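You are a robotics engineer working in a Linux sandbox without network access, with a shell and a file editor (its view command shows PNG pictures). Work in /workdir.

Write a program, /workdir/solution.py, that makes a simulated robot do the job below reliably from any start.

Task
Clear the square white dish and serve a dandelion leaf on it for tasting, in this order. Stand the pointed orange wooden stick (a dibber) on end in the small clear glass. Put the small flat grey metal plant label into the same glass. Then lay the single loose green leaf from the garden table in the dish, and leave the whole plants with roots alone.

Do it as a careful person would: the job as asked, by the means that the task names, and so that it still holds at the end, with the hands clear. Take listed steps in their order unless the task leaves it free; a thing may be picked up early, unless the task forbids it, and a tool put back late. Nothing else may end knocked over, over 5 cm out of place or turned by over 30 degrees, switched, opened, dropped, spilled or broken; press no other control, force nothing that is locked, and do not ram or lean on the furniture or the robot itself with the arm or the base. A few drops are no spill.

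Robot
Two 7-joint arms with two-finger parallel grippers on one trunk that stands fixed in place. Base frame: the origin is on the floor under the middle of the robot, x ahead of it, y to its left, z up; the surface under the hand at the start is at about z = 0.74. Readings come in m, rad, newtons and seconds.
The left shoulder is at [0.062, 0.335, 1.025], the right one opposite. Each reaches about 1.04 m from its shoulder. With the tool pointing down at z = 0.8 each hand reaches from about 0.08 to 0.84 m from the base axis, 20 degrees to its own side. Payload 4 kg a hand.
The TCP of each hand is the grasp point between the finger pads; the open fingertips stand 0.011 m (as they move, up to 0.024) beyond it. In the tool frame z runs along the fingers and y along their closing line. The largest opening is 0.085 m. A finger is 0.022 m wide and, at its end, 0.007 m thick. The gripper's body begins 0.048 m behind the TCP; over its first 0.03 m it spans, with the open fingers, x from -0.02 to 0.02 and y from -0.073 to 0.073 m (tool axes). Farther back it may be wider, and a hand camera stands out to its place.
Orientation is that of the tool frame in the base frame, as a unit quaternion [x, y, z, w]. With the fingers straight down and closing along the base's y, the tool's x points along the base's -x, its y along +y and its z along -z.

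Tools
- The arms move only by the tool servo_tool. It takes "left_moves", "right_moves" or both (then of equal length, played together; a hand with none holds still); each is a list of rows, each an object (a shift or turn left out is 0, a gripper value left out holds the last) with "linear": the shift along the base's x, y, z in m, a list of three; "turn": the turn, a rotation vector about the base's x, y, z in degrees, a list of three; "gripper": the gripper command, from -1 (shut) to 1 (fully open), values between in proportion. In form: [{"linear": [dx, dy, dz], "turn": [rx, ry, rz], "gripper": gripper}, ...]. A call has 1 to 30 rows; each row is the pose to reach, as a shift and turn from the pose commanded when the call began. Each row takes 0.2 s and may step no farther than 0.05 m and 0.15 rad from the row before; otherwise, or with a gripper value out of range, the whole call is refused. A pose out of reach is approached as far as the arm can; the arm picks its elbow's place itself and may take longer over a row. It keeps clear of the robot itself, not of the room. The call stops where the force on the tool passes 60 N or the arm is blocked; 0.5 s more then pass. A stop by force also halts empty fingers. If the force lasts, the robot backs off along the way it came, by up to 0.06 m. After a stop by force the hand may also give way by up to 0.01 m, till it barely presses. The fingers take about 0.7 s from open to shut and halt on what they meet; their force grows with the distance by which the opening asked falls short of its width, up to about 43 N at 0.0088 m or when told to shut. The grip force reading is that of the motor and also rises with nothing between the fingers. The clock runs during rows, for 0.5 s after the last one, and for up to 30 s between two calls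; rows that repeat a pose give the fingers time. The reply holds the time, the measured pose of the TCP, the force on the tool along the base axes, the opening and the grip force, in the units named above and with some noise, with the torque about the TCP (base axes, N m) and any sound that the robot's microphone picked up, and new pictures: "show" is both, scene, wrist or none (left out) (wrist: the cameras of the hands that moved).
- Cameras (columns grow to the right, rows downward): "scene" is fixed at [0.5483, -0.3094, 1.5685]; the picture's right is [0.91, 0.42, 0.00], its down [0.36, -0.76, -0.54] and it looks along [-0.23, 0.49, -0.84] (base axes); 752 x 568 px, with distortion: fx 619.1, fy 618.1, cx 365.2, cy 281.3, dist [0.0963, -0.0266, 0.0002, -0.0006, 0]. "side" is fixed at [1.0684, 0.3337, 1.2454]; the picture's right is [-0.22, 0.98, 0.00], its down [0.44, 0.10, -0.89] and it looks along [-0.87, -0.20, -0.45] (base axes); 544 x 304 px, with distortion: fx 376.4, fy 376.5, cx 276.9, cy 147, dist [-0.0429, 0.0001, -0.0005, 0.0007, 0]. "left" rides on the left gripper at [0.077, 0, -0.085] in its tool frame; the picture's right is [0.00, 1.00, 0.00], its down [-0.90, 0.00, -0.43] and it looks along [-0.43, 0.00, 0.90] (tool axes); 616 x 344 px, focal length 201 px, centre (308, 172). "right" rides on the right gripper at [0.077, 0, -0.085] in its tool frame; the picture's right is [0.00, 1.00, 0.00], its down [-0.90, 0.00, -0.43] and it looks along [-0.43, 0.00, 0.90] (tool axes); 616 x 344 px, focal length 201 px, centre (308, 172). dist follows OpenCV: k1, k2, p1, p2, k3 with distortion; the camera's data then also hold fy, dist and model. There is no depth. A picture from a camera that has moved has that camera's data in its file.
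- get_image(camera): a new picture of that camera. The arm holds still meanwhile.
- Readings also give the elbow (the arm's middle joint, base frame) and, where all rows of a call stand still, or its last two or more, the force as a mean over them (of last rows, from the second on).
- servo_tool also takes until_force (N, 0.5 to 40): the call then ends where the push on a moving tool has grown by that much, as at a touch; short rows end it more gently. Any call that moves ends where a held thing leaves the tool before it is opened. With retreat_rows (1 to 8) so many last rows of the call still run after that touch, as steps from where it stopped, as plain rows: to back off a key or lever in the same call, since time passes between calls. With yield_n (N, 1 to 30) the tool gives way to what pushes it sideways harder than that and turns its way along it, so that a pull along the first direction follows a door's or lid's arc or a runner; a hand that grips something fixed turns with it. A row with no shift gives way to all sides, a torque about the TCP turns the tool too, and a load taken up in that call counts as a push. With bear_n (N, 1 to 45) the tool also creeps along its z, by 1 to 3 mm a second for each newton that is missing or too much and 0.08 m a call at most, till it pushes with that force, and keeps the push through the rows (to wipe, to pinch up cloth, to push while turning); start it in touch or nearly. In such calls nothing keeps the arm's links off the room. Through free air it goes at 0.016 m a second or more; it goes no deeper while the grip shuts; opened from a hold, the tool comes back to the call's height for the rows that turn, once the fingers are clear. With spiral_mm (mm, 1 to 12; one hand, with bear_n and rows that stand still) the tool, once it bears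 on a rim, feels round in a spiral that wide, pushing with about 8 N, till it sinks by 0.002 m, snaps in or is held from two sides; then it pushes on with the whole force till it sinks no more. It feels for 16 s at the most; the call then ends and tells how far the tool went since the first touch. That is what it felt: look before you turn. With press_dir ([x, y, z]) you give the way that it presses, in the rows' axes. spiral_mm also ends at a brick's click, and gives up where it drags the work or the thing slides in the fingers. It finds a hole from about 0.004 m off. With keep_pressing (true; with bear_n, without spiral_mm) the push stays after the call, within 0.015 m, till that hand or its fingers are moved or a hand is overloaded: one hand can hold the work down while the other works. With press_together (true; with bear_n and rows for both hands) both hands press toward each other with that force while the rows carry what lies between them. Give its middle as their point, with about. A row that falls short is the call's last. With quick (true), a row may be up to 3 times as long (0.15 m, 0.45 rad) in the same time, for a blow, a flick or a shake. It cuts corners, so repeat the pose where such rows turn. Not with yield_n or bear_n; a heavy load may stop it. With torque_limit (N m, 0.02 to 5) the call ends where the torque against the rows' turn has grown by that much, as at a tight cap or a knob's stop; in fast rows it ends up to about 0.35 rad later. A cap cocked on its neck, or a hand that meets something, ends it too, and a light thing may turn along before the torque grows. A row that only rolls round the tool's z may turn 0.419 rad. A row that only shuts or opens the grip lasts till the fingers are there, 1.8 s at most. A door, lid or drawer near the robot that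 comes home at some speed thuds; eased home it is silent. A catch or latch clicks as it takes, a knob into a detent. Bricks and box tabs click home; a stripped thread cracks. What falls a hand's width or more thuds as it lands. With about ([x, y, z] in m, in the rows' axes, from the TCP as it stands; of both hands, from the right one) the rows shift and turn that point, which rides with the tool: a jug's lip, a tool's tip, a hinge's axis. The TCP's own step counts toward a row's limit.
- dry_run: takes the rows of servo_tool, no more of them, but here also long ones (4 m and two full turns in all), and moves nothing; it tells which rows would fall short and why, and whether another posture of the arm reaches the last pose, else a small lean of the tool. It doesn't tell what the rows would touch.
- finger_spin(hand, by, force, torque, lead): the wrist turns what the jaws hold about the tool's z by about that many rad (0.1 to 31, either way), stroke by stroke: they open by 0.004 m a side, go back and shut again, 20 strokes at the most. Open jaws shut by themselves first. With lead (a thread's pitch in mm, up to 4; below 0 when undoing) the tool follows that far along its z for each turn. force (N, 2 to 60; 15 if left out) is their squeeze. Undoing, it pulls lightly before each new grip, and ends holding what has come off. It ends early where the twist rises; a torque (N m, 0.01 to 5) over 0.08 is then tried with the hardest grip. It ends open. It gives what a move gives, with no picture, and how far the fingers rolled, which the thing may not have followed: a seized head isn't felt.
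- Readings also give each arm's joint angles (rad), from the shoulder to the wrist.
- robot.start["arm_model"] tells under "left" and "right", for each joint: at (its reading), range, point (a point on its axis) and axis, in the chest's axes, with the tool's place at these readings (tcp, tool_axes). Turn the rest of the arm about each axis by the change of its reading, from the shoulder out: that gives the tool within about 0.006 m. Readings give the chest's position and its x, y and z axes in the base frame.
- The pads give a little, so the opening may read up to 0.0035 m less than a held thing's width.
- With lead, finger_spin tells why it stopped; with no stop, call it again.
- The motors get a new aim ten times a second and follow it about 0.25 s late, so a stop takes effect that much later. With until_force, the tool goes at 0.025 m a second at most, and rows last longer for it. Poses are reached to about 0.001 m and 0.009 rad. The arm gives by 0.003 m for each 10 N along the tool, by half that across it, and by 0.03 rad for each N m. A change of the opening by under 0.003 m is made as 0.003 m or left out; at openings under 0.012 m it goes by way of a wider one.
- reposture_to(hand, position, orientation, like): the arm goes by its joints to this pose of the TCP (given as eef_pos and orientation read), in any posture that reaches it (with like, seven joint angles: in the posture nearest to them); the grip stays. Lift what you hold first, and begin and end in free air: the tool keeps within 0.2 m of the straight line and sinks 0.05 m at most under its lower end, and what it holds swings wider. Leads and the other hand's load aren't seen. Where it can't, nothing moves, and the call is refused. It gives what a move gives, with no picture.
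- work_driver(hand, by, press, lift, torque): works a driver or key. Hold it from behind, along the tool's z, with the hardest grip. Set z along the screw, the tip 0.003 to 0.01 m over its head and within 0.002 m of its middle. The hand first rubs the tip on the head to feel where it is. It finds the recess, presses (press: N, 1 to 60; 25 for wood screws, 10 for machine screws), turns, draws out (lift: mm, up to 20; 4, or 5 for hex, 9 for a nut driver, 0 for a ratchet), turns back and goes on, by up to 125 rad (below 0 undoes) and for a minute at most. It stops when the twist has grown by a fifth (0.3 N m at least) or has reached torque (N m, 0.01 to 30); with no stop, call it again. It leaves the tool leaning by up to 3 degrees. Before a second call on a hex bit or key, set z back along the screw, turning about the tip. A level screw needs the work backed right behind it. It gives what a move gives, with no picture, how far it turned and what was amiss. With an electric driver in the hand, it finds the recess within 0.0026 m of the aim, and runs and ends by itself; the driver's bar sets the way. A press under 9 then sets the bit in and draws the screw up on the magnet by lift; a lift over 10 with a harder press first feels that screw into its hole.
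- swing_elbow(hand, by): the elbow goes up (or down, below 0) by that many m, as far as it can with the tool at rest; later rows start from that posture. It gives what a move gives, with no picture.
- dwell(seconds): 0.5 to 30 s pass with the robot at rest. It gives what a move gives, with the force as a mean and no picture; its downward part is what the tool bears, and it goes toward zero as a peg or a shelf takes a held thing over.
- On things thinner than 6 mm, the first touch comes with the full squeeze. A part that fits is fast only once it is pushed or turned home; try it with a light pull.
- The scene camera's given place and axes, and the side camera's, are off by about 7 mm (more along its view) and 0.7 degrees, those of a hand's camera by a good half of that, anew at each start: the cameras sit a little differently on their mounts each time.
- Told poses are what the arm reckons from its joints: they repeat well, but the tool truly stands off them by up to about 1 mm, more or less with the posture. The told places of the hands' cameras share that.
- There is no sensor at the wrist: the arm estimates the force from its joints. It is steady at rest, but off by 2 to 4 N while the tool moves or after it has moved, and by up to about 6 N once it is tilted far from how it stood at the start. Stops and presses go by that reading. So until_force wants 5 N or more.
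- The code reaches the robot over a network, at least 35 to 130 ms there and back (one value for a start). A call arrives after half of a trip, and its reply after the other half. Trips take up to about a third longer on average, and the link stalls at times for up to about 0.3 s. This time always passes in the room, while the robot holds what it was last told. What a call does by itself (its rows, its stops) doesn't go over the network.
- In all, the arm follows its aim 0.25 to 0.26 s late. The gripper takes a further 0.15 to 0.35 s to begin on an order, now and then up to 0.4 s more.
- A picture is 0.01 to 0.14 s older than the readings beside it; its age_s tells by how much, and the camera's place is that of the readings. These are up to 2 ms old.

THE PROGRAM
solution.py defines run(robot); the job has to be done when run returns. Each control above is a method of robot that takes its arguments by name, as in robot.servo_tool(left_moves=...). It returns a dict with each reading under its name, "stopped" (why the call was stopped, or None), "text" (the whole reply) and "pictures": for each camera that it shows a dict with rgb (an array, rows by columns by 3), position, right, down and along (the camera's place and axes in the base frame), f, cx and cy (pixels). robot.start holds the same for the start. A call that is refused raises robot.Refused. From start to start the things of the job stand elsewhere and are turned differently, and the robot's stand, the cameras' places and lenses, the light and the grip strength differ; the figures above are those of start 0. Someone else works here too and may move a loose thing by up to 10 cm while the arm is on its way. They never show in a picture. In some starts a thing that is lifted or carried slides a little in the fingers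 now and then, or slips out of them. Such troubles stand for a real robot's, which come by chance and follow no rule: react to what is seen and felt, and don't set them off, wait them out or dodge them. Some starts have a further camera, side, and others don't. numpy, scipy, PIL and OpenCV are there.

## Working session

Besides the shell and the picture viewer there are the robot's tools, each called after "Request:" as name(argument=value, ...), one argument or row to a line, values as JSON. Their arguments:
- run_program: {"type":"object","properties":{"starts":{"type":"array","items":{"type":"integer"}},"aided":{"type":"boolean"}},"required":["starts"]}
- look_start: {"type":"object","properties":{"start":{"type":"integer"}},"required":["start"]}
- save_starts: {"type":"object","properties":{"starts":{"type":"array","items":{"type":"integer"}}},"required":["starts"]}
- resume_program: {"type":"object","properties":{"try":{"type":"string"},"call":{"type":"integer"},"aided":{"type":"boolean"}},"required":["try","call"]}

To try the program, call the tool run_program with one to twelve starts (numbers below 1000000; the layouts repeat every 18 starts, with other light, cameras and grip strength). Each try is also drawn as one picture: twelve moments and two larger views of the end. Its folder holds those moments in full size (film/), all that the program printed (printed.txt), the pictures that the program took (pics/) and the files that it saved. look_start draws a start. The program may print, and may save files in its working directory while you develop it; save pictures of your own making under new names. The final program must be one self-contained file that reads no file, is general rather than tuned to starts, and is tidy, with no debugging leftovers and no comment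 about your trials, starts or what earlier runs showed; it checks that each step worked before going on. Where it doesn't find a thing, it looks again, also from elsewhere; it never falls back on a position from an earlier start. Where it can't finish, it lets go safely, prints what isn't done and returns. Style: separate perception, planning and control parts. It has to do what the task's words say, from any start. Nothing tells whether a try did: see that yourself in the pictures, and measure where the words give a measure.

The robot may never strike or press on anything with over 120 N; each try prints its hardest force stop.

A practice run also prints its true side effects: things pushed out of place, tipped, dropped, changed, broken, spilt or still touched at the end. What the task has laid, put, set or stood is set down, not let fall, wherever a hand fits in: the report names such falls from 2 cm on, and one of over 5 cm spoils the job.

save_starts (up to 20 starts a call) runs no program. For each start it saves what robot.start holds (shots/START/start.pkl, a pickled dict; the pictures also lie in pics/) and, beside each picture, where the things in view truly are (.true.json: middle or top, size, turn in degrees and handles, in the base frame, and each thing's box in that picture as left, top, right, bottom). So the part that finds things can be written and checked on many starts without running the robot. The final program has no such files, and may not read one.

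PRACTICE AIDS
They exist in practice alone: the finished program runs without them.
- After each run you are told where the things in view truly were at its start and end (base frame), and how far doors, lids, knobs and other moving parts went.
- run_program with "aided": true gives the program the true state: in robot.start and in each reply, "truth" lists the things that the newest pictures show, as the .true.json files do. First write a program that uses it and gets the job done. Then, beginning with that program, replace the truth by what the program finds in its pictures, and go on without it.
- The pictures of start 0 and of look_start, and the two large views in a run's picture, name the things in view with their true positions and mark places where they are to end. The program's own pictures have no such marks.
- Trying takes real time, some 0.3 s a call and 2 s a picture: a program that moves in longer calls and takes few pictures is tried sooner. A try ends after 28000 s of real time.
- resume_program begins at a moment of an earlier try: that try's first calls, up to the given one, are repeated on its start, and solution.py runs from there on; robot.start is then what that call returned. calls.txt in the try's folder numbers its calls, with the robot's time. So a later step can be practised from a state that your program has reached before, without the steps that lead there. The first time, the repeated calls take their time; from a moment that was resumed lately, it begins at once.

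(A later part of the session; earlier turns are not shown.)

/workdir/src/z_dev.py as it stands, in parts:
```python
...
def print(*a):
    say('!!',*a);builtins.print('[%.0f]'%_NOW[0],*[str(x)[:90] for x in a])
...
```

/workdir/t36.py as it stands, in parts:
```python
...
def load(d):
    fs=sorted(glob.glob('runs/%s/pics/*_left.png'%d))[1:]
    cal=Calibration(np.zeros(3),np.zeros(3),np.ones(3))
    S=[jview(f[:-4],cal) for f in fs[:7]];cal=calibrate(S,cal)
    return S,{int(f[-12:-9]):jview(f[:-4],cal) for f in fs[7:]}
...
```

View /workdir/v/end075.png

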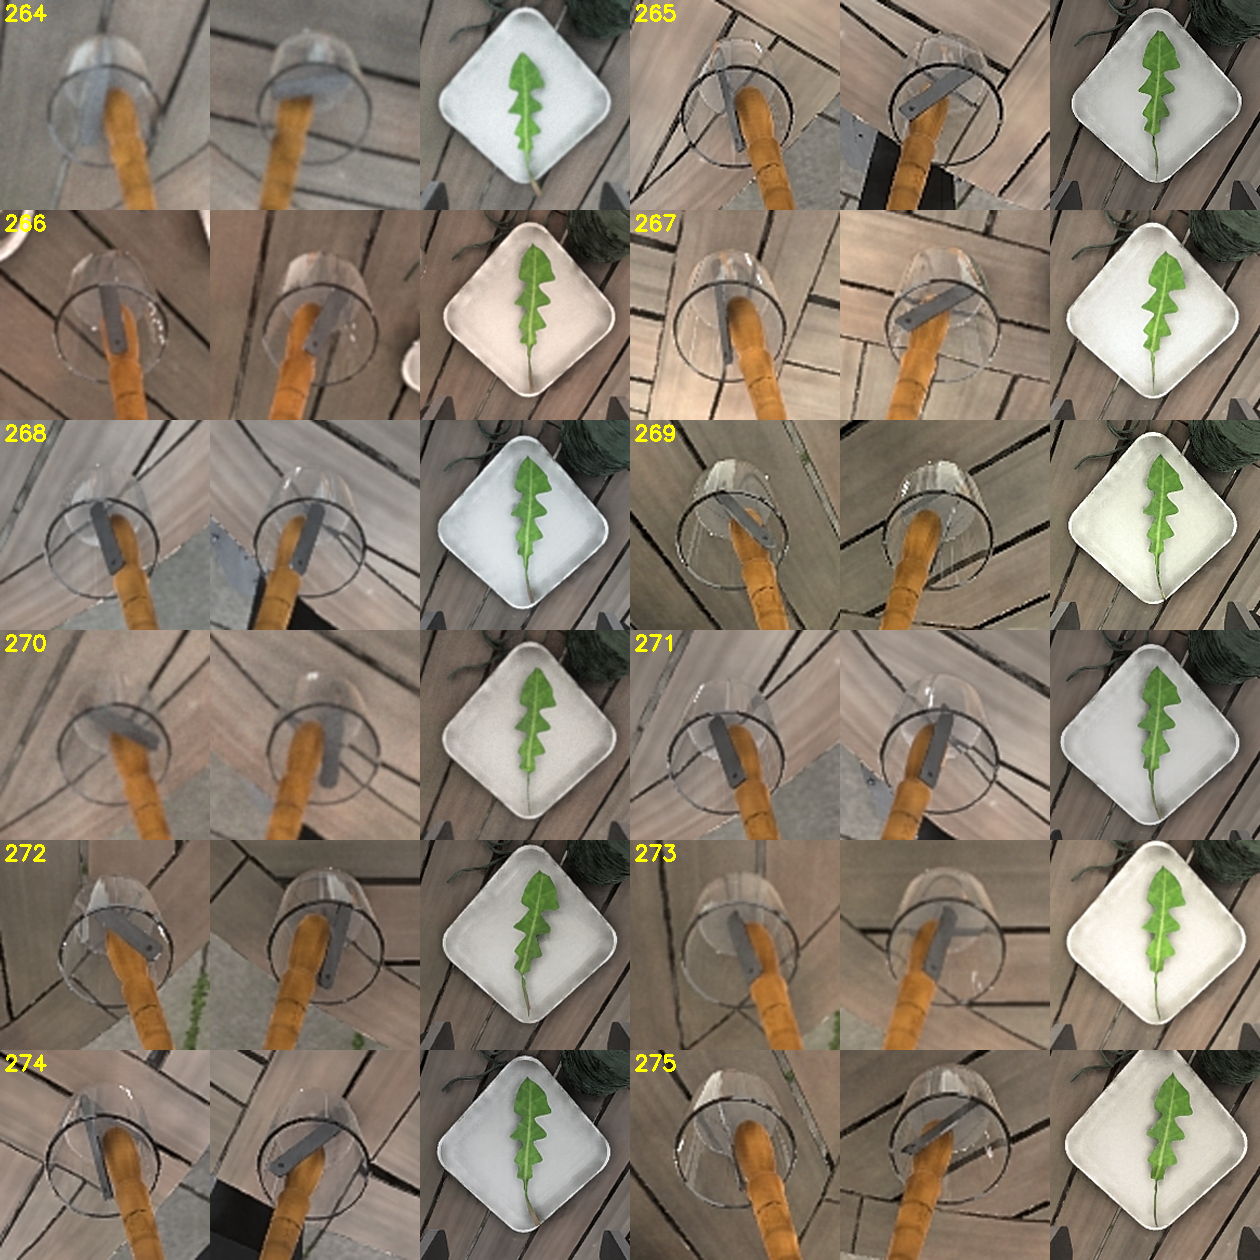

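```bash
cd /workdir; python - <<'E'
import glob,cv2,numpy as np,os
def t(f):
    im=cv2.resize(cv2.imread(f),(426,238));cv2.putText(im,f.split('start')[1][:3]+' '+os.path.basename(f)[:3],(4,20),0,0.7,(0,255,255),2);return im
a=[f'runs/075_start264/pics/{n}_left.png' for n in ('167','179','186','190','193','204')]
fs=sorted(glob.glob('runs/075_start270/pics/*_left.png'));print([os.path.basename(f)[:3] for f in fs])
b=fs[16:28]
ims=[t(f) for f in a+b]
cv2.imwrite('v/slip075.png',np.vstack([np.hstack(ims[i:i+3]) for i in range(0,len(ims),3)]))
E
```

```text
['000', '002', '006', '010', '014', '017', '021', '024', '028', '032', '037', '048', '058', '061', '065', '068', '074', '097', '101', '113', '117', '120', '124', '130', '140', '147', '150', '154', '157', '161', '174', '182']
```

View /workdir/v/slip075.png

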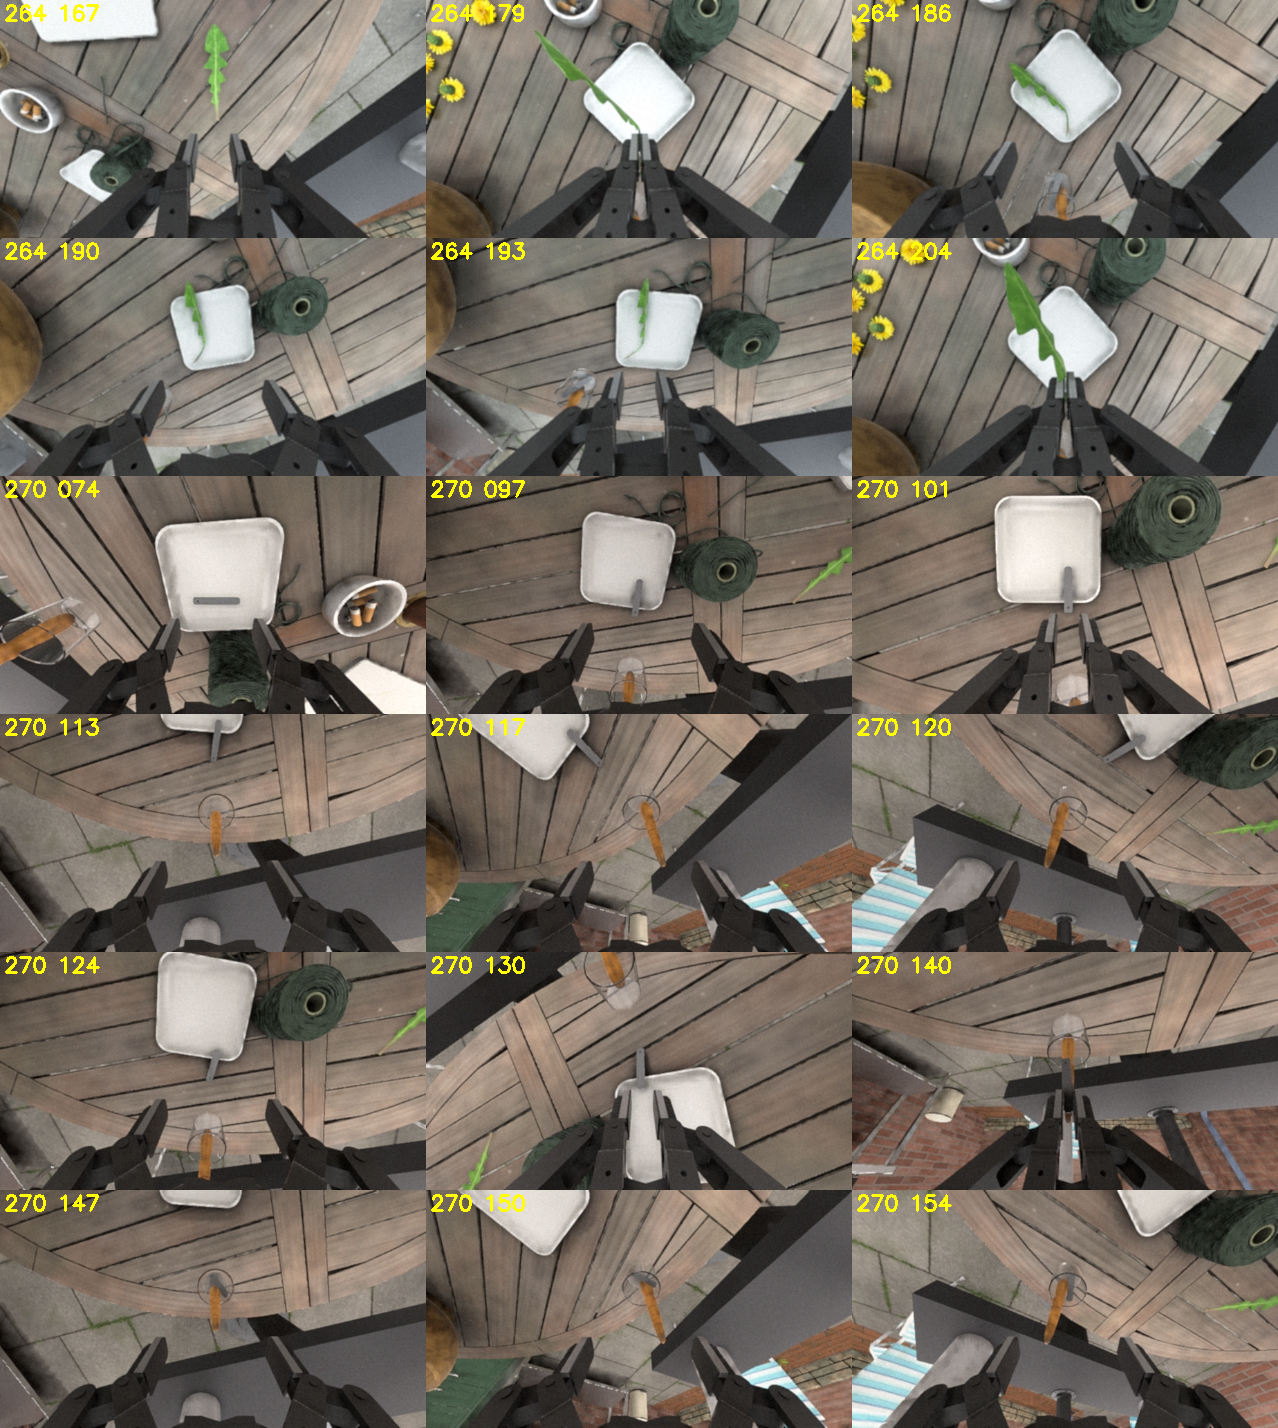

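Request:
run_program(
  starts=[276,277,278,279,280,281,282,283,284,285,286,287],
  aided=false,
)

```text
start 276: the program ran to its end; ended at 200 s after 128 calls; force stops 0; side effects: none; picture: runs/076_start276/film.png
truly, at the start (base frame, m): wooden dibber middle [0.48, 0.162, 0.76], turned 161.0 degrees; small glass top [0.46, 0.468, 0.749], turned 87.0 degrees; zinc plant label middle [0.515, 0.171, 0.747], turned -22.0 degrees; dandelion leaf middle [0.47, -0.121, 0.741], its own corners [[0.418, -0.068, 0.741], [0.481, -0.165, 0.743], [0.514, -0.154, 0.743], [0.423, -0.064, 0.741]], 100% lying open; dish top [0.528, 0.191, 0.746], turned 71.0 degrees; small glass middle [0.46, 0.468, 0.769], turned 87.0 degrees; twine spool middle [0.506, 0.086, 0.778], turned 90.0 degrees; twine end middle [0.552, 0.082, 0.752]; short twine middle [0.591, 0.027, 0.741]; wooden salad bowl middle [0.715, 0.51, 0.795], turned 90.0 degrees; twine coil middle [0.592, 0.114, 0.742]; square dish middle [0.527, 0.191, 0.749], turned 71.0 degrees; cigarette stub middle [0.661, 0.096, 0.76], turned 98.0 degrees
truly, at the end (base frame, m): wooden dibber middle [0.448, 0.482, 0.812], turned 128.0 degrees; small glass top [0.46, 0.468, 0.749], turned 87.0 degrees; zinc plant label middle [0.466, 0.47, 0.771], turned -75.0 degrees; dandelion leaf middle [0.523, 0.193, 0.75], its own corners [[0.486, 0.254, 0.756], [0.522, 0.149, 0.747], [0.557, 0.15, 0.752], [0.488, 0.253, 0.762]], 100% lying open; dish top [0.527, 0.192, 0.746], turned 71.0 degrees; square dish middle [0.527, 0.192, 0.749], turned 71.0 degrees; twine spool middle [0.506, 0.086, 0.778], turned 90.0 degrees; twine end middle [0.553, 0.082, 0.752]; twine coil middle [0.592, 0.114,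 0.742]; cigarette stub middle [0.661, 0.096, 0.76], turned 98.0 degrees; cigarette stub middle [0.672, 0.119, 0.753], turned -178.0 degrees; cigarette stub middle [0.667, 0.108, 0.753], turned 174.0 degrees; cigarette stub middle [0.675, 0.098, 0.76], turned 78.0 degrees; ashtray middle [0.67, 0.102, 0.753], turned 90.0 degrees; cigarette stub middle [0.674, 0.097, 0.753], turned -174.0 degrees; cigarette stub middle [0.668, 0.086, 0.753], turned 170.0 degrees
The job is done.

start 277: the program ran to its end; ended at 213 s after 133 calls; force stops 0; side effects: none; picture: runs/076_start277/film.png
truly, at the start (base frame, m): wooden dibber middle [0.43, 0.162, 0.76], turned 161.0 degrees; small glass top [0.3, 0.101, 0.749], turned 30.0 degrees; zinc plant label middle [0.465, 0.171, 0.747], turned -22.0 degrees; dandelion leaf middle [0.42, -0.121, 0.741], its own corners [[0.368, -0.068, 0.741], [0.431, -0.165, 0.743], [0.464, -0.154, 0.743], [0.373, -0.064, 0.741]], 100% lying open; dish top [0.478, 0.191, 0.746], turned 71.0 degrees; wooden salad bowl middle [0.665, 0.51, 0.795], turned 90.0 degrees; twine spool middle [0.456, 0.086, 0.778], turned 90.0 degrees; short twine middle [0.541, 0.027, 0.741]; dandelion flower middle [0.738, 0.298, 0.748], turned 124.0 degrees; square dish middle [0.477, 0.191, 0.749], turned 71.0 degrees; twine end middle [0.502, 0.082, 0.752]; dandelion flower middle [0.766, 0.338, 0.748], turned 113.0 degrees; chopping board middle [0.664, -0.161, 0.744], turned -48.0 degrees; small glass middle [0.3, 0.101, 0.769], turned 30.0 degrees; dandelion flower middle [0.786, 0.277, 0.748], turned 129.0 degrees; dandelion flower middle [0.8, 0.312, 0.748], turned 161.0 degrees
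truly, at the end (base frame, m): wooden dibber middle [0.284, 0.091, 0.812], turned -150.0 degrees; small glass top [0.3, 0.101, 0.749], turned 31.0 degrees; zinc plant label middle [0.3, 0.104, 0.771], turned -10.0 degrees; dandelion leaf middle [0.472, 0.191, 0.75], its own corners [[0.437, 0.253, 0.755], [0.469, 0.147, 0.747], [0.504, 0.146, 0.752], [0.434, 0.249, 0.759]], 100% lying open; dish top [0.477, 0.191, 0.746], turned 71.0 degrees; square dish middle [0.477, 0.191, 0.749], turned 71.0 degrees; twine spool middle [0.456, 0.086, 0.778], turned 90.0 degrees; twine end middle [0.502, 0.082, 0.752]; twine coil middle [0.542, 0.114, 0.742]; cigarette stub middle [0.611, 0.096, 0.76], turned 98.0 degrees; small glass middle [0.3, 0.101, 0.769], turned 31.0 degrees; cigarette stub middle [0.622, 0.119, 0.753], turned -178.0 degrees; cigarette stub middle [0.617, 0.108, 0.753], turned 174.0 degrees; cigarette stub middle [0.625, 0.098, 0.76], turned 78.0 degrees; ashtray middle [0.62, 0.102, 0.753], turned 90.0 degrees; cigarette stub middle [0.624, 0.097, 0.753], turned -174.0 degrees
The job is done.

start 278: the program ran to its end; ended at 270 s after 175 calls; force stops 0; side effects: none; picture: runs/076_start278/film.png
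truly, at the start (base frame, m): wooden dibber middle [0.43, 0.163, 0.76], turned 161.0 degrees; small glass top [0.363, 0.408, 0.749], turned -8.0 degrees; zinc plant label middle [0.464, 0.171, 0.747], turned -22.0 degrees; dandelion leaf middle [0.42, -0.121, 0.741], its own corners [[0.368, -0.068, 0.741], [0.431, -0.165, 0.743], [0.464, -0.154, 0.743], [0.373, -0.064, 0.741]], 100% lying open; dish top [0.477, 0.191, 0.746], turned 71.0 degrees; twine spool middle [0.456, 0.086, 0.778], turned 90.0 degrees; twine end middle [0.502, 0.082, 0.752]; wooden salad bowl middle [0.665, 0.51, 0.795], turned 90.0 degrees; short twine middle [0.541, 0.027, 0.741]; small glass middle [0.363, 0.408, 0.769], turned -8.0 degrees; twine coil middle [0.542, 0.114, 0.742]; square dish middle [0.477, 0.191, 0.749], turned 71.0 degrees; cigarette stub middle [0.611, 0.096, 0.76], turned 98.0 degrees; cigarette stub middle [0.618, 0.086, 0.753], turned 170.0 degrees; cigarette stub middle [0.625, 0.098, 0.76], turned 78.0 degrees; cigarette stub middle [0.617, 0.108, 0.753], turned 174.0 degrees
truly, at the end (base frame, m): wooden dibber middle [0.347, 0.419, 0.812], turned 149.0 degrees; small glass top [0.363, 0.408, 0.749], turned -8.0 degrees; zinc plant label middle [0.368, 0.412, 0.771], turned -60.0 degrees; dandelion leaf middle [0.469, 0.195, 0.75], its own corners [[0.439, 0.26, 0.756], [0.465, 0.151, 0.754], [0.499, 0.149, 0.748], [0.44, 0.258, 0.762]], 100% lying open; dish top [0.476, 0.192, 0.746], turned 71.0 degrees; square dish middle [0.476, 0.192, 0.749], turned 71.0 degrees; twine spool middle [0.456, 0.086, 0.778], turned 90.0 degrees; twine end middle [0.502, 0.082, 0.752]; twine coil middle [0.542, 0.115, 0.742]; small glass middle [0.363, 0.408, 0.769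], turned -8.0 degrees; cigarette stub middle [0.611, 0.096, 0.76], turned 98.0 degrees; cigarette stub middle [0.622, 0.119, 0.753], turned -178.0 degrees; cigarette stub middle [0.617, 0.108, 0.753], turned 174.0 degrees; cigarette stub middle [0.625, 0.098, 0.76], turned 78.0 degrees; ashtray middle [0.62, 0.102, 0.753], turned 90.0 degrees; cigarette stub middle [0.624, 0.097, 0.753], turned -174.0 degrees
a move was cut short: stopped in row 4 (left hand): the held thing left the tool; the commanded pose is now the measured one
The job is done.

start 279: the program ran to its end; ended at 274 s after 171 calls; force stops 0; side effects: none; picture: runs/076_start279/film.png
truly, at the start (base frame, m): wooden dibber middle [0.48, 0.112, 0.76], turned 161.0 degrees; small glass top [0.312, 0.121, 0.749], turned -59.0 degrees; zinc plant label middle [0.515, 0.121, 0.747], turned -22.0 degrees; dandelion leaf middle [0.47, -0.171, 0.741], its own corners [[0.418, -0.118, 0.741], [0.481, -0.215, 0.743], [0.514, -0.204, 0.743], [0.423, -0.114, 0.741]], 100% lying open; dish top [0.528, 0.141, 0.746], turned 71.0 degrees; twine spool middle [0.506, 0.036, 0.778], turned 90.0 degrees; twine end middle [0.552, 0.032, 0.752]; short twine middle [0.591, -0.023, 0.741]; square dish middle [0.527, 0.141, 0.749], turned 71.0 degrees; small glass middle [0.312, 0.121, 0.769], turned -59.0 degrees; twine coil middle [0.592, 0.064, 0.742]; cigarette stub middle [0.661, 0.046, 0.76], turned 98.0 degrees; cigarette stub middle [0.668, 0.036, 0.753], turned 170.0 degrees; cigarette stub middle [0.675, 0.048, 0.76], turned 78.0 degrees; chopping board middle [0.714, -0.211, 0.744], turned -48.0 degrees; cigarette stub middle [0.674, 0.047, 0.753], turned -174.0 degrees
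truly, at the end (base frame, m): wooden dibber middle [0.293, 0.125, 0.812], turned 156.0 degrees; small glass top [0.312, 0.121, 0.749], turned -59.0 degrees; zinc plant label middle [0.314, 0.126, 0.772], turned -30.0 degrees; dandelion leaf middle [0.524, 0.146, 0.749], its own corners [[0.493, 0.21, 0.745], [0.527, 0.102, 0.747], [0.561, 0.107, 0.751], [0.488, 0.207, 0.749]], 100% lying open; dish top [0.524, 0.142, 0.746], turned 70.0 degrees; square dish middle [0.524, 0.142, 0.749], turned 70.0 degrees; twine spool middle [0.506, 0.036, 0.778], turned 90.0 degrees; twine end middle [0.552, 0.032, 0.752]; twine coil middle [0.592, 0.064, 0.742]; small glass middle [0.312, 0.121, 0.769], turned -59.0 degrees; cigarette stub middle [0.661, 0.046, 0.76], turned 98.0 degrees; cigarette stub middle [0.672, 0.069, 0.753], turned -178.0 degrees; cigarette stub middle [0.667, 0.058, 0.753], turned 174.0 degrees; cigarette stub middle [0.675, 0.048, 0.76], turned 78.0 degrees; ashtray middle [0.67, 0.052, 0.753], turned 90.0 degrees; cigarette stub middle [0.674, 0.047, 0.753], turned -174.0 degrees
a move was cut short: stopped in row 5 (left hand): the held thing left the tool; the commanded pose is now the measured one
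The job is done.

start 280: the program ran to its end; ended at 213 s after 128 calls; force stops 0; side effects: none; picture: runs/076_start280/film.png
truly, at the start (base frame, m): wooden dibber middle [0.48, 0.113, 0.76], turned 161.0 degrees; small glass top [0.507, 0.319, 0.749], turned 28.0 degrees; zinc plant label middle [0.514, 0.121, 0.747], turned -22.0 degrees; dandelion leaf middle [0.47, -0.171, 0.741], its own corners [[0.418, -0.118, 0.741], [0.481, -0.215, 0.743], [0.514, -0.204, 0.743], [0.423, -0.114, 0.741]], 100% lying open; dish top [0.527, 0.141, 0.746], turned 71.0 degrees; small glass middle [0.507, 0.319, 0.769], turned 28.0 degrees; twine spool middle [0.506, 0.036, 0.778], turned 90.0 degrees; square dish middle [0.527, 0.141, 0.749], turned 71.0 degrees; twine end middle [0.552, 0.032, 0.752]; short twine middle [0.591, -0.023, 0.741]; wooden salad bowl middle [0.715, 0.46, 0.795], turned 90.0 degrees; twine coil middle [0.592, 0.064, 0.742]
truly, at the end (base frame, m): wooden dibber middle [0.494, 0.333, 0.812], turned 134.0 degrees; small glass top [0.507, 0.319, 0.749], turned 28.0 degrees; zinc plant label middle [0.507, 0.316, 0.771], turned 8.0 degrees; dandelion leaf middle [0.525, 0.145, 0.751], its own corners [[0.501, 0.211, 0.761], [0.517, 0.102, 0.747], [0.552, 0.097, 0.752], [0.507, 0.212, 0.761]], 100% lying open; dish top [0.527, 0.142, 0.746], turned 71.0 degrees; square dish middle [0.527, 0.142, 0.749], turned 71.0 degrees; twine spool middle [0.506, 0.036, 0.778], turned 90.0 degrees; small glass middle [0.507, 0.319, 0.769], turned 28.0 degrees; twine end middle [0.552, 0.032, 0.752]; twine coil middle [0.592, 0.064, 0.742]; cigarette stub middle [0.661, 0.046, 0.76], turned 98.0 degrees; cigarette stub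 middle [0.672, 0.069, 0.753], turned -178.0 degrees; cigarette stub middle [0.667, 0.058, 0.753], turned 174.0 degrees; cigarette stub middle [0.675, 0.048, 0.76], turned 78.0 degrees; ashtray middle [0.67, 0.052, 0.753], turned 90.0 degrees; cigarette stub middle [0.674, 0.047, 0.753], turned -174.0 degrees
The job is done.

start 281: the program ran to its end; ended at 216 s after 127 calls; force stops 0; side effects: none; picture: runs/076_start281/film.png
truly, at the start (base frame, m): wooden dibber middle [0.48, 0.112, 0.76], turned 161.0 degrees; small glass top [0.34, 0.04, 0.749], turned -42.0 degrees; zinc plant label middle [0.515, 0.121, 0.747], turned -22.0 degrees; dandelion leaf middle [0.47, -0.171, 0.741], its own corners [[0.418, -0.118, 0.741], [0.481, -0.215, 0.743], [0.514, -0.204, 0.743], [0.423, -0.114, 0.741]], 100% lying open; dish top [0.528, 0.141, 0.746], turned 71.0 degrees; square dish middle [0.527, 0.141, 0.749], turned 71.0 degrees; twine spool middle [0.506, 0.036, 0.778], turned 90.0 degrees; small glass middle [0.34, 0.04, 0.769], turned -42.0 degrees; twine end middle [0.552, 0.032, 0.752]; twine coil middle [0.592, 0.064, 0.742]; short twine middle [0.591, -0.023, 0.741]; wooden salad bowl middle [0.715, 0.46, 0.795], turned 90.0 degrees; cigarette stub middle [0.672, 0.069, 0.753], turned -178.0 degrees; cigarette stub middle [0.661, 0.046, 0.76], turned 98.0 degrees; cigarette stub middle [0.667, 0.058, 0.753], turned 174.0 degrees; cigarette stub middle [0.675, 0.048, 0.76], turned 78.0 degrees
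truly, at the end (base frame, m): wooden dibber middle [0.324, 0.029, 0.812], turned -151.0 degrees; small glass top [0.34, 0.04, 0.749], turned -42.0 degrees; zinc plant label middle [0.338, 0.048, 0.771], turned 10.0 degrees; dandelion leaf middle [0.522, 0.143, 0.749], its own corners [[0.492, 0.208, 0.749], [0.518, 0.099, 0.747], [0.553, 0.097, 0.752], [0.491, 0.206, 0.755]], 100% lying open; dish top [0.528, 0.141, 0.746], turned 71.0 degrees; square dish middle [0.528, 0.141, 0.749], turned 71.0 degrees; twine spool middle [0.506, 0.036, 0.778], turned 90.0 degrees; twine end middle [0.552, 0.032, 0.752]; twine coil middle [0.592, 0.064, 0.742]; cigarette stub middle [0.661, 0.046, 0.76], turned 98.0 degrees; cigarette stub middle [0.672, 0.069, 0.753], turned -178.0 degrees; cigarette stub middle [0.667, 0.058, 0.753], turned 174.0 degrees; cigarette stub middle [0.675, 0.048, 0.76], turned 78.0 degrees; ashtray middle [0.67, 0.052, 0.753], turned 90.0 degrees; small glass middle [0.34, 0.04, 0.769], turned -42.0 degrees; cigarette stub middle [0.674, 0.047, 0.753], turned -174.0 degrees
The job is done.

start 282: the program ran to its end; ended at 209 s after 127 calls; force stops 0; side effects: none; picture: runs/076_start282/film.png
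truly, at the start (base frame, m): wooden dibber middle [0.48, 0.113, 0.76], turned 161.0 degrees; small glass top [0.47, 0.297, 0.749], turned 34.0 degrees; zinc plant label middle [0.514, 0.121, 0.747], turned -22.0 degrees; dandelion leaf middle [0.47, -0.171, 0.741], its own corners [[0.418, -0.118, 0.741], [0.481, -0.215, 0.743], [0.514, -0.204, 0.743], [0.423, -0.114, 0.741]], 100% lying open; dish top [0.527, 0.141, 0.746], turned 71.0 degrees; twine spool middle [0.506, 0.036, 0.778], turned 90.0 degrees; wooden salad bowl middle [0.715, 0.46, 0.795], turned 90.0 degrees; small glass middle [0.47, 0.297, 0.769], turned 34.0 degrees; twine end middle [0.552, 0.032, 0.752]; short twine middle [0.591, -0.023, 0.741]; square dish middle [0.527, 0.141, 0.749], turned 71.0 degrees; twine coil middle [0.592, 0.064, 0.742]; cigarette stub middle [0.661, 0.046, 0.76], turned 98.0 degrees; cigarette stub middle [0.668, 0.036, 0.753], turned 170.0 degrees; cigarette stub middle [0.675, 0.048, 0.76], turned 78.0 degrees; cigarette stub middle [0.667, 0.058, 0.753], turned 174.0 degrees
truly, at the end (base frame, m): wooden dibber middle [0.453, 0.307, 0.812], turned 150.0 degrees; small glass top [0.47, 0.297, 0.749], turned 34.0 degrees; zinc plant label middle [0.469, 0.293, 0.771], turned 0.0 degrees; dandelion leaf middle [0.524, 0.147, 0.749], its own corners [[0.492, 0.211, 0.747], [0.521, 0.104, 0.75], [0.556, 0.104, 0.749], [0.494, 0.211, 0.753]], 100% lying open; dish top [0.527, 0.142, 0.746], turned 71.0 degrees; square dish middle [0.527, 0.142, 0.749], turned 71.0 degrees; twine spool middle [0.506, 0.036, 0.778], turned 90.0 degrees; small glass middle [0.47, 0.297, 0.769], turned 34.0 degrees; twine end middle [0.552, 0.032, 0.752]; twine coil middle [0.592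, 0.064, 0.742]; cigarette stub middle [0.661, 0.046, 0.76], turned 98.0 degrees; cigarette stub middle [0.672, 0.069, 0.753], turned -178.0 degrees; cigarette stub middle [0.667, 0.058, 0.753], turned 174.0 degrees; cigarette stub middle [0.675, 0.048, 0.76], turned 78.0 degrees; ashtray middle [0.67, 0.052, 0.753], turned 90.0 degrees; cigarette stub middle [0.674, 0.047, 0.753], turned -174.0 degrees
The job is done.

start 283: the program ran to its end; ended at 203 s after 127 calls; force stops 0; side effects: none; picture: runs/076_start283/film.png
truly, at the start (base frame, m): wooden dibber middle [0.53, 0.163, 0.76], turned 161.0 degrees; small glass top [0.363, 0.129, 0.749], turned -83.0 degrees; zinc plant label middle [0.564, 0.171, 0.747], turned -22.0 degrees; dandelion leaf middle [0.52, -0.121, 0.741], its own corners [[0.468, -0.068, 0.741], [0.531, -0.165, 0.743], [0.564, -0.154, 0.743], [0.473, -0.064, 0.741]], 100% lying open; dish top [0.577, 0.191, 0.746], turned 71.0 degrees; twine spool middle [0.556, 0.086, 0.778], turned 90.0 degrees; short twine middle [0.641, 0.027, 0.741]; twine end middle [0.602, 0.082, 0.752]; chopping board middle [0.764, -0.16, 0.744], turned -48.0 degrees; twine coil middle [0.642, 0.114, 0.742]; cigarette stub middle [0.711, 0.097, 0.76], turned 98.0 degrees; cigarette stub middle [0.718, 0.087, 0.753], turned 170.0 degrees; cigarette stub middle [0.725, 0.099, 0.76], turned 78.0 degrees; small glass middle [0.363, 0.129, 0.769], turned -83.0 degrees; cigarette stub middle [0.724, 0.098, 0.753], turned -174.0 degrees; cigarette stub middle [0.717, 0.109, 0.753], turned 174.0 degrees
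truly, at the end (base frame, m): wooden dibber middle [0.344, 0.134, 0.812], turned 164.0 degrees; small glass top [0.363, 0.129, 0.749], turned -83.0 degrees; zinc plant label middle [0.366, 0.133, 0.771], turned -42.0 degrees; dandelion leaf middle [0.573, 0.193, 0.75], its own corners [[0.539, 0.256, 0.752], [0.569, 0.15, 0.747], [0.604, 0.148, 0.752], [0.539, 0.254, 0.758]], 100% lying open; dish top [0.577, 0.191, 0.746], turned 71.0 degrees; square dish middle [0.577, 0.191, 0.749], turned 71.0 degrees; twine spool middle [0.556, 0.086, 0.778], turned 90.0 degrees; twine end middle [0.602, 0.082, 0.752]; twine coil middle [0.642, 0.114, 0.742]; cigarette stub middle [0.711, 0.097, 0.76], turned 98.0 degrees; cigarette stub middle [0.722, 0.12, 0.753], turned -178.0 degrees; cigarette stub middle [0.717, 0.109, 0.753], turned 174.0 degrees; cigarette stub middle [0.725, 0.099, 0.76], turned 78.0 degrees; small glass middle [0.363, 0.129, 0.769], turned -83.0 degrees; ashtray middle [0.72, 0.103, 0.753], turned 90.0 degrees; cigarette stub middle [0.724, 0.098, 0.753], turned -174.0 degrees
The job is done.

start 284: the program ran to its end; ended at 240 s after 168 calls; force stops 0; side effects: none; picture: runs/076_start284/film.png
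truly, at the start (base frame, m): wooden dibber middle [0.48, 0.162, 0.76], turned 161.0 degrees; small glass top [0.661, 0.196, 0.749], turned -76.0 degrees; zinc plant label middle [0.515, 0.171, 0.747], turned -22.0 degrees; dandelion leaf middle [0.47, -0.121, 0.741], its own corners [[0.418, -0.068, 0.741], [0.481, -0.165, 0.743], [0.514, -0.154, 0.743], [0.423, -0.064, 0.741]], 100% lying open; dish top [0.528, 0.191, 0.746], turned 71.0 degrees; twine spool middle [0.506, 0.086, 0.778], turned 90.0 degrees; wooden salad bowl middle [0.715, 0.51, 0.795], turned 90.0 degrees; square dish middle [0.527, 0.191, 0.749], turned 71.0 degrees; short twine middle [0.591, 0.027, 0.741]; twine end middle [0.552, 0.082, 0.752]; small glass middle [0.661, 0.196, 0.769], turned -76.0 degrees; twine coil middle [0.592, 0.114, 0.742]; chopping board middle [0.714, -0.161, 0.744], turned -48.0 degrees; cigarette stub middle [0.661, 0.096, 0.76], turned 98.0 degrees; cigarette stub middle [0.668, 0.086, 0.753], turned 170.0 degrees; dandelion flower middle [0.788, 0.298, 0.748], turned 124.0 degrees
truly, at the end (base frame, m): wooden dibber middle [0.669, 0.215, 0.812], turned 62.0 degrees; small glass top [0.661, 0.196, 0.749], turned -76.0 degrees; zinc plant label middle [0.653, 0.198, 0.772], turned -101.0 degrees; dandelion leaf middle [0.522, 0.194, 0.749], its own corners [[0.493, 0.259, 0.747], [0.515, 0.151, 0.75], [0.55, 0.148, 0.749], [0.495, 0.26, 0.753]], 100% lying open; dish top [0.528, 0.191, 0.746], turned 71.0 degrees; square dish middle [0.528, 0.191, 0.749], turned 71.0 degrees; twine spool middle [0.506, 0.086, 0.778], turned 90.0 degrees; small glass middle [0.661, 0.196, 0.769], turned -76.0 degrees; twine end middle [0.552, 0.082, 0.752]; twine coil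 middle [0.592, 0.114, 0.742]; cigarette stub middle [0.661, 0.096, 0.76], turned 98.0 degrees; cigarette stub middle [0.675, 0.098, 0.76], turned 78.0 degrees; ashtray middle [0.67, 0.102, 0.753], turned 90.0 degrees; cigarette stub middle [0.668, 0.086, 0.753], turned 170.0 degrees; short twine middle [0.591, 0.027, 0.741]; dandelion flower middle [0.78, 0.175, 0.748], turned 125.0 degrees
a move was cut short: stopped in row 6 (left hand): the held thing left the tool; the commanded pose is now the measured one
The job is done.

start 285: the program ran to its end; ended at 214 s after 133 calls; force stops 0; side effects: none; picture: runs/076_start285/film.png
truly, at the start (base frame, m): wooden dibber middle [0.48, 0.113, 0.76], turned 161.0 degrees; small glass top [0.41, 0.011, 0.749], turned -141.0 degrees; zinc plant label middle [0.514, 0.121, 0.747], turned -22.0 degrees; dandelion leaf middle [0.47, -0.171, 0.741], its own corners [[0.418, -0.118, 0.741], [0.481, -0.215, 0.743], [0.514, -0.204, 0.743], [0.423, -0.114, 0.741]], 100% lying open; dish top [0.527, 0.141, 0.746], turned 71.0 degrees; small glass middle [0.41, 0.011, 0.769], turned -141.0 degrees; twine spool middle [0.506, 0.036, 0.778], turned 90.0 degrees; twine end middle [0.552, 0.032, 0.752]; short twine middle [0.591, -0.023, 0.741]; square dish middle [0.527, 0.141, 0.749], turned 71.0 degrees; twine coil middle [0.592, 0.064, 0.742]; cigarette stub middle [0.661, 0.046, 0.76], turned 98.0 degrees; cigarette stub middle [0.668, 0.036, 0.753], turned 170.0 degrees; chopping board middle [0.714, -0.21, 0.744], turned -48.0 degrees; cigarette stub middle [0.675, 0.048, 0.76], turned 78.0 degrees; cigarette stub middle [0.674, 0.047, 0.753], turned -174.0 degrees
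truly, at the end (base frame, m): wooden dibber middle [0.401, -0.008, 0.812], turned -120.0 degrees; small glass top [0.41, 0.011, 0.749], turned -141.0 degrees; zinc plant label middle [0.409, 0.013, 0.771], turned 30.0 degrees; dandelion leaf middle [0.522, 0.141, 0.75], its own corners [[0.489, 0.204, 0.757], [0.519, 0.097, 0.75], [0.554, 0.097, 0.75], [0.489, 0.201, 0.763]], 100% lying open; dish top [0.527, 0.141, 0.746], turned 71.0 degrees; square dish middle [0.527, 0.141, 0.749], turned 71.0 degrees; twine spool middle [0.506, 0.036, 0.778], turned 90.0 degrees; twine end middle [0.552, 0.032, 0.752]; twine coil middle [0.592, 0.064, 0.742]; small glass middle [0.41, 0.011, 0.769], turned -141.0 degrees; cigarette stub middle [0.661, 0.046, 0.76], turned 98.0 degrees; cigarette stub middle [0.672, 0.069, 0.753], turned -178.0 degrees; cigarette stub middle [0.667, 0.058, 0.753], turned 174.0 degrees; cigarette stub middle [0.675, 0.048, 0.76], turned 78.0 degrees; ashtray middle [0.67, 0.052, 0.753], turned 90.0 degrees; cigarette stub middle [0.674, 0.047, 0.753], turned -174.0 degrees
The job is done.

start 286: the program ran to its end; ended at 199 s after 127 calls; force stops 0; side effects: none; picture: runs/076_start286/film.png
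truly, at the start (base frame, m): wooden dibber middle [0.48, 0.062, 0.76], turned 161.0 degrees; small glass top [0.338, 0.158, 0.749], turned -75.0 degrees; zinc plant label middle [0.515, 0.071, 0.747], turned -22.0 degrees; dandelion leaf middle [0.47, -0.221, 0.741], its own corners [[0.418, -0.168, 0.741], [0.481, -0.265, 0.743], [0.514, -0.254, 0.743], [0.423, -0.164, 0.741]], 100% lying open; dish top [0.528, 0.091, 0.746], turned 71.0 degrees; twine spool middle [0.506, -0.014, 0.778], turned 90.0 degrees; twine end middle [0.552, -0.018, 0.752]; short twine middle [0.591, -0.073, 0.741]; small glass middle [0.338, 0.158, 0.769], turned -75.0 degrees; twine coil middle [0.592, 0.014, 0.742]; square dish middle [0.527, 0.091, 0.749], turned 71.0 degrees; cigarette stub middle [0.661, -0.004, 0.76], turned 98.0 degrees; cigarette stub middle [0.668, -0.014, 0.753], turned 170.0 degrees; cigarette stub middle [0.675, -0.002, 0.76], turned 78.0 degrees; cigarette stub middle [0.667, 0.008, 0.753], turned 174.0 degrees; cigarette stub middle [0.674, -0.003, 0.753], turned -174.0 degrees
truly, at the end (base frame, m): wooden dibber middle [0.319, 0.164, 0.813], turned 165.0 degrees; small glass top [0.337, 0.158, 0.749], turned -75.0 degrees; zinc plant label middle [0.339, 0.16, 0.771], turned -69.0 degrees; dandelion leaf middle [0.522, 0.092, 0.749], its own corners [[0.489, 0.156, 0.752], [0.519, 0.048, 0.747], [0.554, 0.047, 0.751], [0.49, 0.154, 0.758]], 100% lying open; dish top [0.528, 0.091, 0.746], turned 71.0 degrees; square dish middle [0.528, 0.091, 0.749], turned 71.0 degrees; twine spool middle [0.506, -0.014, 0.778], turned 90.0 degrees; twine end middle [0.552, -0.018, 0.752]; small glass middle [0.337, 0.158, 0.769], turned -75.0 degrees; twine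 coil middle [0.593, 0.013, 0.742]; cigarette stub middle [0.661, -0.004, 0.76], turned 98.0 degrees; cigarette stub middle [0.672, 0.019, 0.753], turned -178.0 degrees; cigarette stub middle [0.667, 0.008, 0.753], turned 174.0 degrees; cigarette stub middle [0.675, -0.002, 0.76], turned 78.0 degrees; ashtray middle [0.67, 0.002, 0.753], turned 90.0 degrees; cigarette stub middle [0.674, -0.003, 0.753], turned -174.0 degrees
The job is done.

start 287: the program ran to its end; ended at 243 s after 151 calls; force stops 0; side effects: none; picture: runs/076_start287/film.png
truly, at the start (base frame, m): wooden dibber middle [0.48, 0.162, 0.76], turned 161.0 degrees; small glass top [0.527, 0.403, 0.749], turned -158.0 degrees; zinc plant label middle [0.515, 0.171, 0.747], turned -22.0 degrees; dandelion leaf middle [0.47, -0.121, 0.741], its own corners [[0.418, -0.068, 0.741], [0.481, -0.165, 0.743], [0.514, -0.154, 0.743], [0.423, -0.064, 0.741]], 100% lying open; dish top [0.528, 0.191, 0.746], turned 71.0 degrees; small glass middle [0.527, 0.403, 0.769], turned -158.0 degrees; twine spool middle [0.506, 0.086, 0.778], turned 90.0 degrees; twine end middle [0.552, 0.082, 0.752]; wooden salad bowl middle [0.715, 0.51, 0.795], turned 90.0 degrees; short twine middle [0.591, 0.027, 0.741]; square dish middle [0.527, 0.191, 0.749], turned 71.0 degrees; twine coil middle [0.592, 0.114, 0.742]; cigarette stub middle [0.661, 0.096, 0.76], turned 98.0 degrees; cigarette stub middle [0.668, 0.086, 0.753], turned 170.0 degrees; cigarette stub middle [0.675, 0.098, 0.76], turned 78.0 degrees; cigarette stub middle [0.667, 0.108, 0.753], turned 174.0 degrees
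truly, at the end (base frame, m): wooden dibber middle [0.529, 0.423, 0.812], turned 88.0 degrees; small glass top [0.527, 0.403, 0.749], turned -158.0 degrees; zinc plant label middle [0.521, 0.402, 0.771], turned -67.0 degrees; dandelion leaf middle [0.52, 0.191, 0.75], its own corners [[0.484, 0.252, 0.756], [0.518, 0.147, 0.747], [0.553, 0.147, 0.751], [0.483, 0.248, 0.761]], 100% lying open; dish top [0.527, 0.191, 0.746], turned 71.0 degrees; square dish middle [0.527, 0.191, 0.749], turned 71.0 degrees; twine spool middle [0.506, 0.086, 0.778], turned 90.0 degrees; twine end middle [0.552, 0.082, 0.752]; twine coil middle [0.592, 0.114, 0.742]; small glass middle [0.527, 0.403, 0.769], turned -158.0 degrees; cigarette stub middle [0.661, 0.096, 0.76], turned 98.0 degrees; cigarette stub middle [0.672, 0.119, 0.753], turned -178.0 degrees; cigarette stub middle [0.667, 0.108, 0.753], turned 174.0 degrees; cigarette stub middle [0.675, 0.098, 0.76], turned 78.0 degrees; ashtray middle [0.67, 0.102, 0.753], turned 90.0 degrees; cigarette stub middle [0.674, 0.097, 0.753], turned -174.0 degrees
a move was cut short: stopped in row 5 (left hand): the held thing left the tool; the commanded pose is now the measured one
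The job is done.
```

```bash
cd /workdir; python - <<'E'
import glob,json,re,cv2,numpy as np,os
glass={276:(0.46,0.468),277:(0.3,0.101),278:(0.363,0.408),279:(0.312,0.121),280:(0.507,0.319),281:(0.34,0.04),282:(0.47,0.297),283:(0.363,0.129),284:(0.661,0.196),285:(0.41,0.011),286:(0.337,0.158),287:(0.527,0.403)}
dish={276:(0.527,0.192),277:(0.477,0.191),278:(0.476,0.192),279:(0.524,0.142),280:(0.527,0.142),281:(0.528,0.141),282:(0.527,0.142),283:(0.577,0.191),284:(0.528,0.191),285:(0.527,0.141),286:(0.528,0.091),287:(0.527,0.191)}
def proj(j,p):
    A=np.array([j['right'],j['down'],j['along']]);l=A@(np.array(p)-j['position'])
    return l[0]/l[2]*j['f']+j['cx'],l[1]/l[2]*j['f']+j['cy'],l[2]
def crop(f,p,half):
    j=json.load(open(f[:-3]+'json'));im=cv2.imread(f);u,v,d=proj(j,p);r=int(half/d*j['f'])
    im=cv2.copyMakeBorder(im,300,300,300,300,0);u=int(u)+300;v=int(v)+300
    return cv2.resize(im[v-r:v+r,u-r:u+r],(210,210),interpolation=cv2.INTER_CUBIC)
tiles=[]
for s in range(276,288):
    fs=sorted(glob.glob(f'runs/076_start{s}/pics/*_left.png'))
    g=(*glass[s],0.78)
    c=[]
    for f in fs:
        j=json.load(open(f[:-3]+'json'));ray=np.array(g)-j['position']
        if abs(np.linalg.norm(ray)-0.22)<0.1 and 20<np.degrees(np.arccos(-ray[2]/np.linalg.norm(ray)))<30 and np.dot(ray,j['along'])/np.linalg.norm(ray)>0.93:c.append(f)
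    row=[crop(f,g,0.055) for f in c[-2:]]+[crop(fs[-1],(*dish[s],0.75),0.1)]
    t=np.hstack(row);cv2.putText(t,str(s),(4,20),0,0.7,(0,255,255),2);tiles.append(t)
cv2.imwrite('v/end076.png',np.vstack([np.hstack(tiles[i:i+2]) for i in range(0,12,2)]))
def t(f):
    im=cv2.resize(cv2.imread(f),(250,140));cv2.putText(im,f.split('start')[1][:3]+' '+os.path.basename(f)[:3],(4,16),0,0.55,(0,255,255),2);return im
ims=[]
for s in (278,279,284,287):
    fs=sorted(glob.glob(f'runs/076_start{s}/pics/*_left.png'))[10:28]
    ims+=[t(f) for f in fs]+[np.zeros((140,250,3),np.uint8)]*(18-len(fs))
cv2.imwrite('v/slip076.png',np.vstack([np.hstack(ims[i:i+6]) for i in range(0,len(ims),6)]))
E
md5sum solution.py runs/076_start287/solution.py runs/075_start264/solution.py
```

```text
b63d3c7fb182ceedc8a8e5846f28df21  solution.py
b63d3c7fb182ceedc8a8e5846f28df21  runs/076_start287/solution.py
b63d3c7fb182ceedc8a8e5846f28df21  runs/075_start264/solution.py
```

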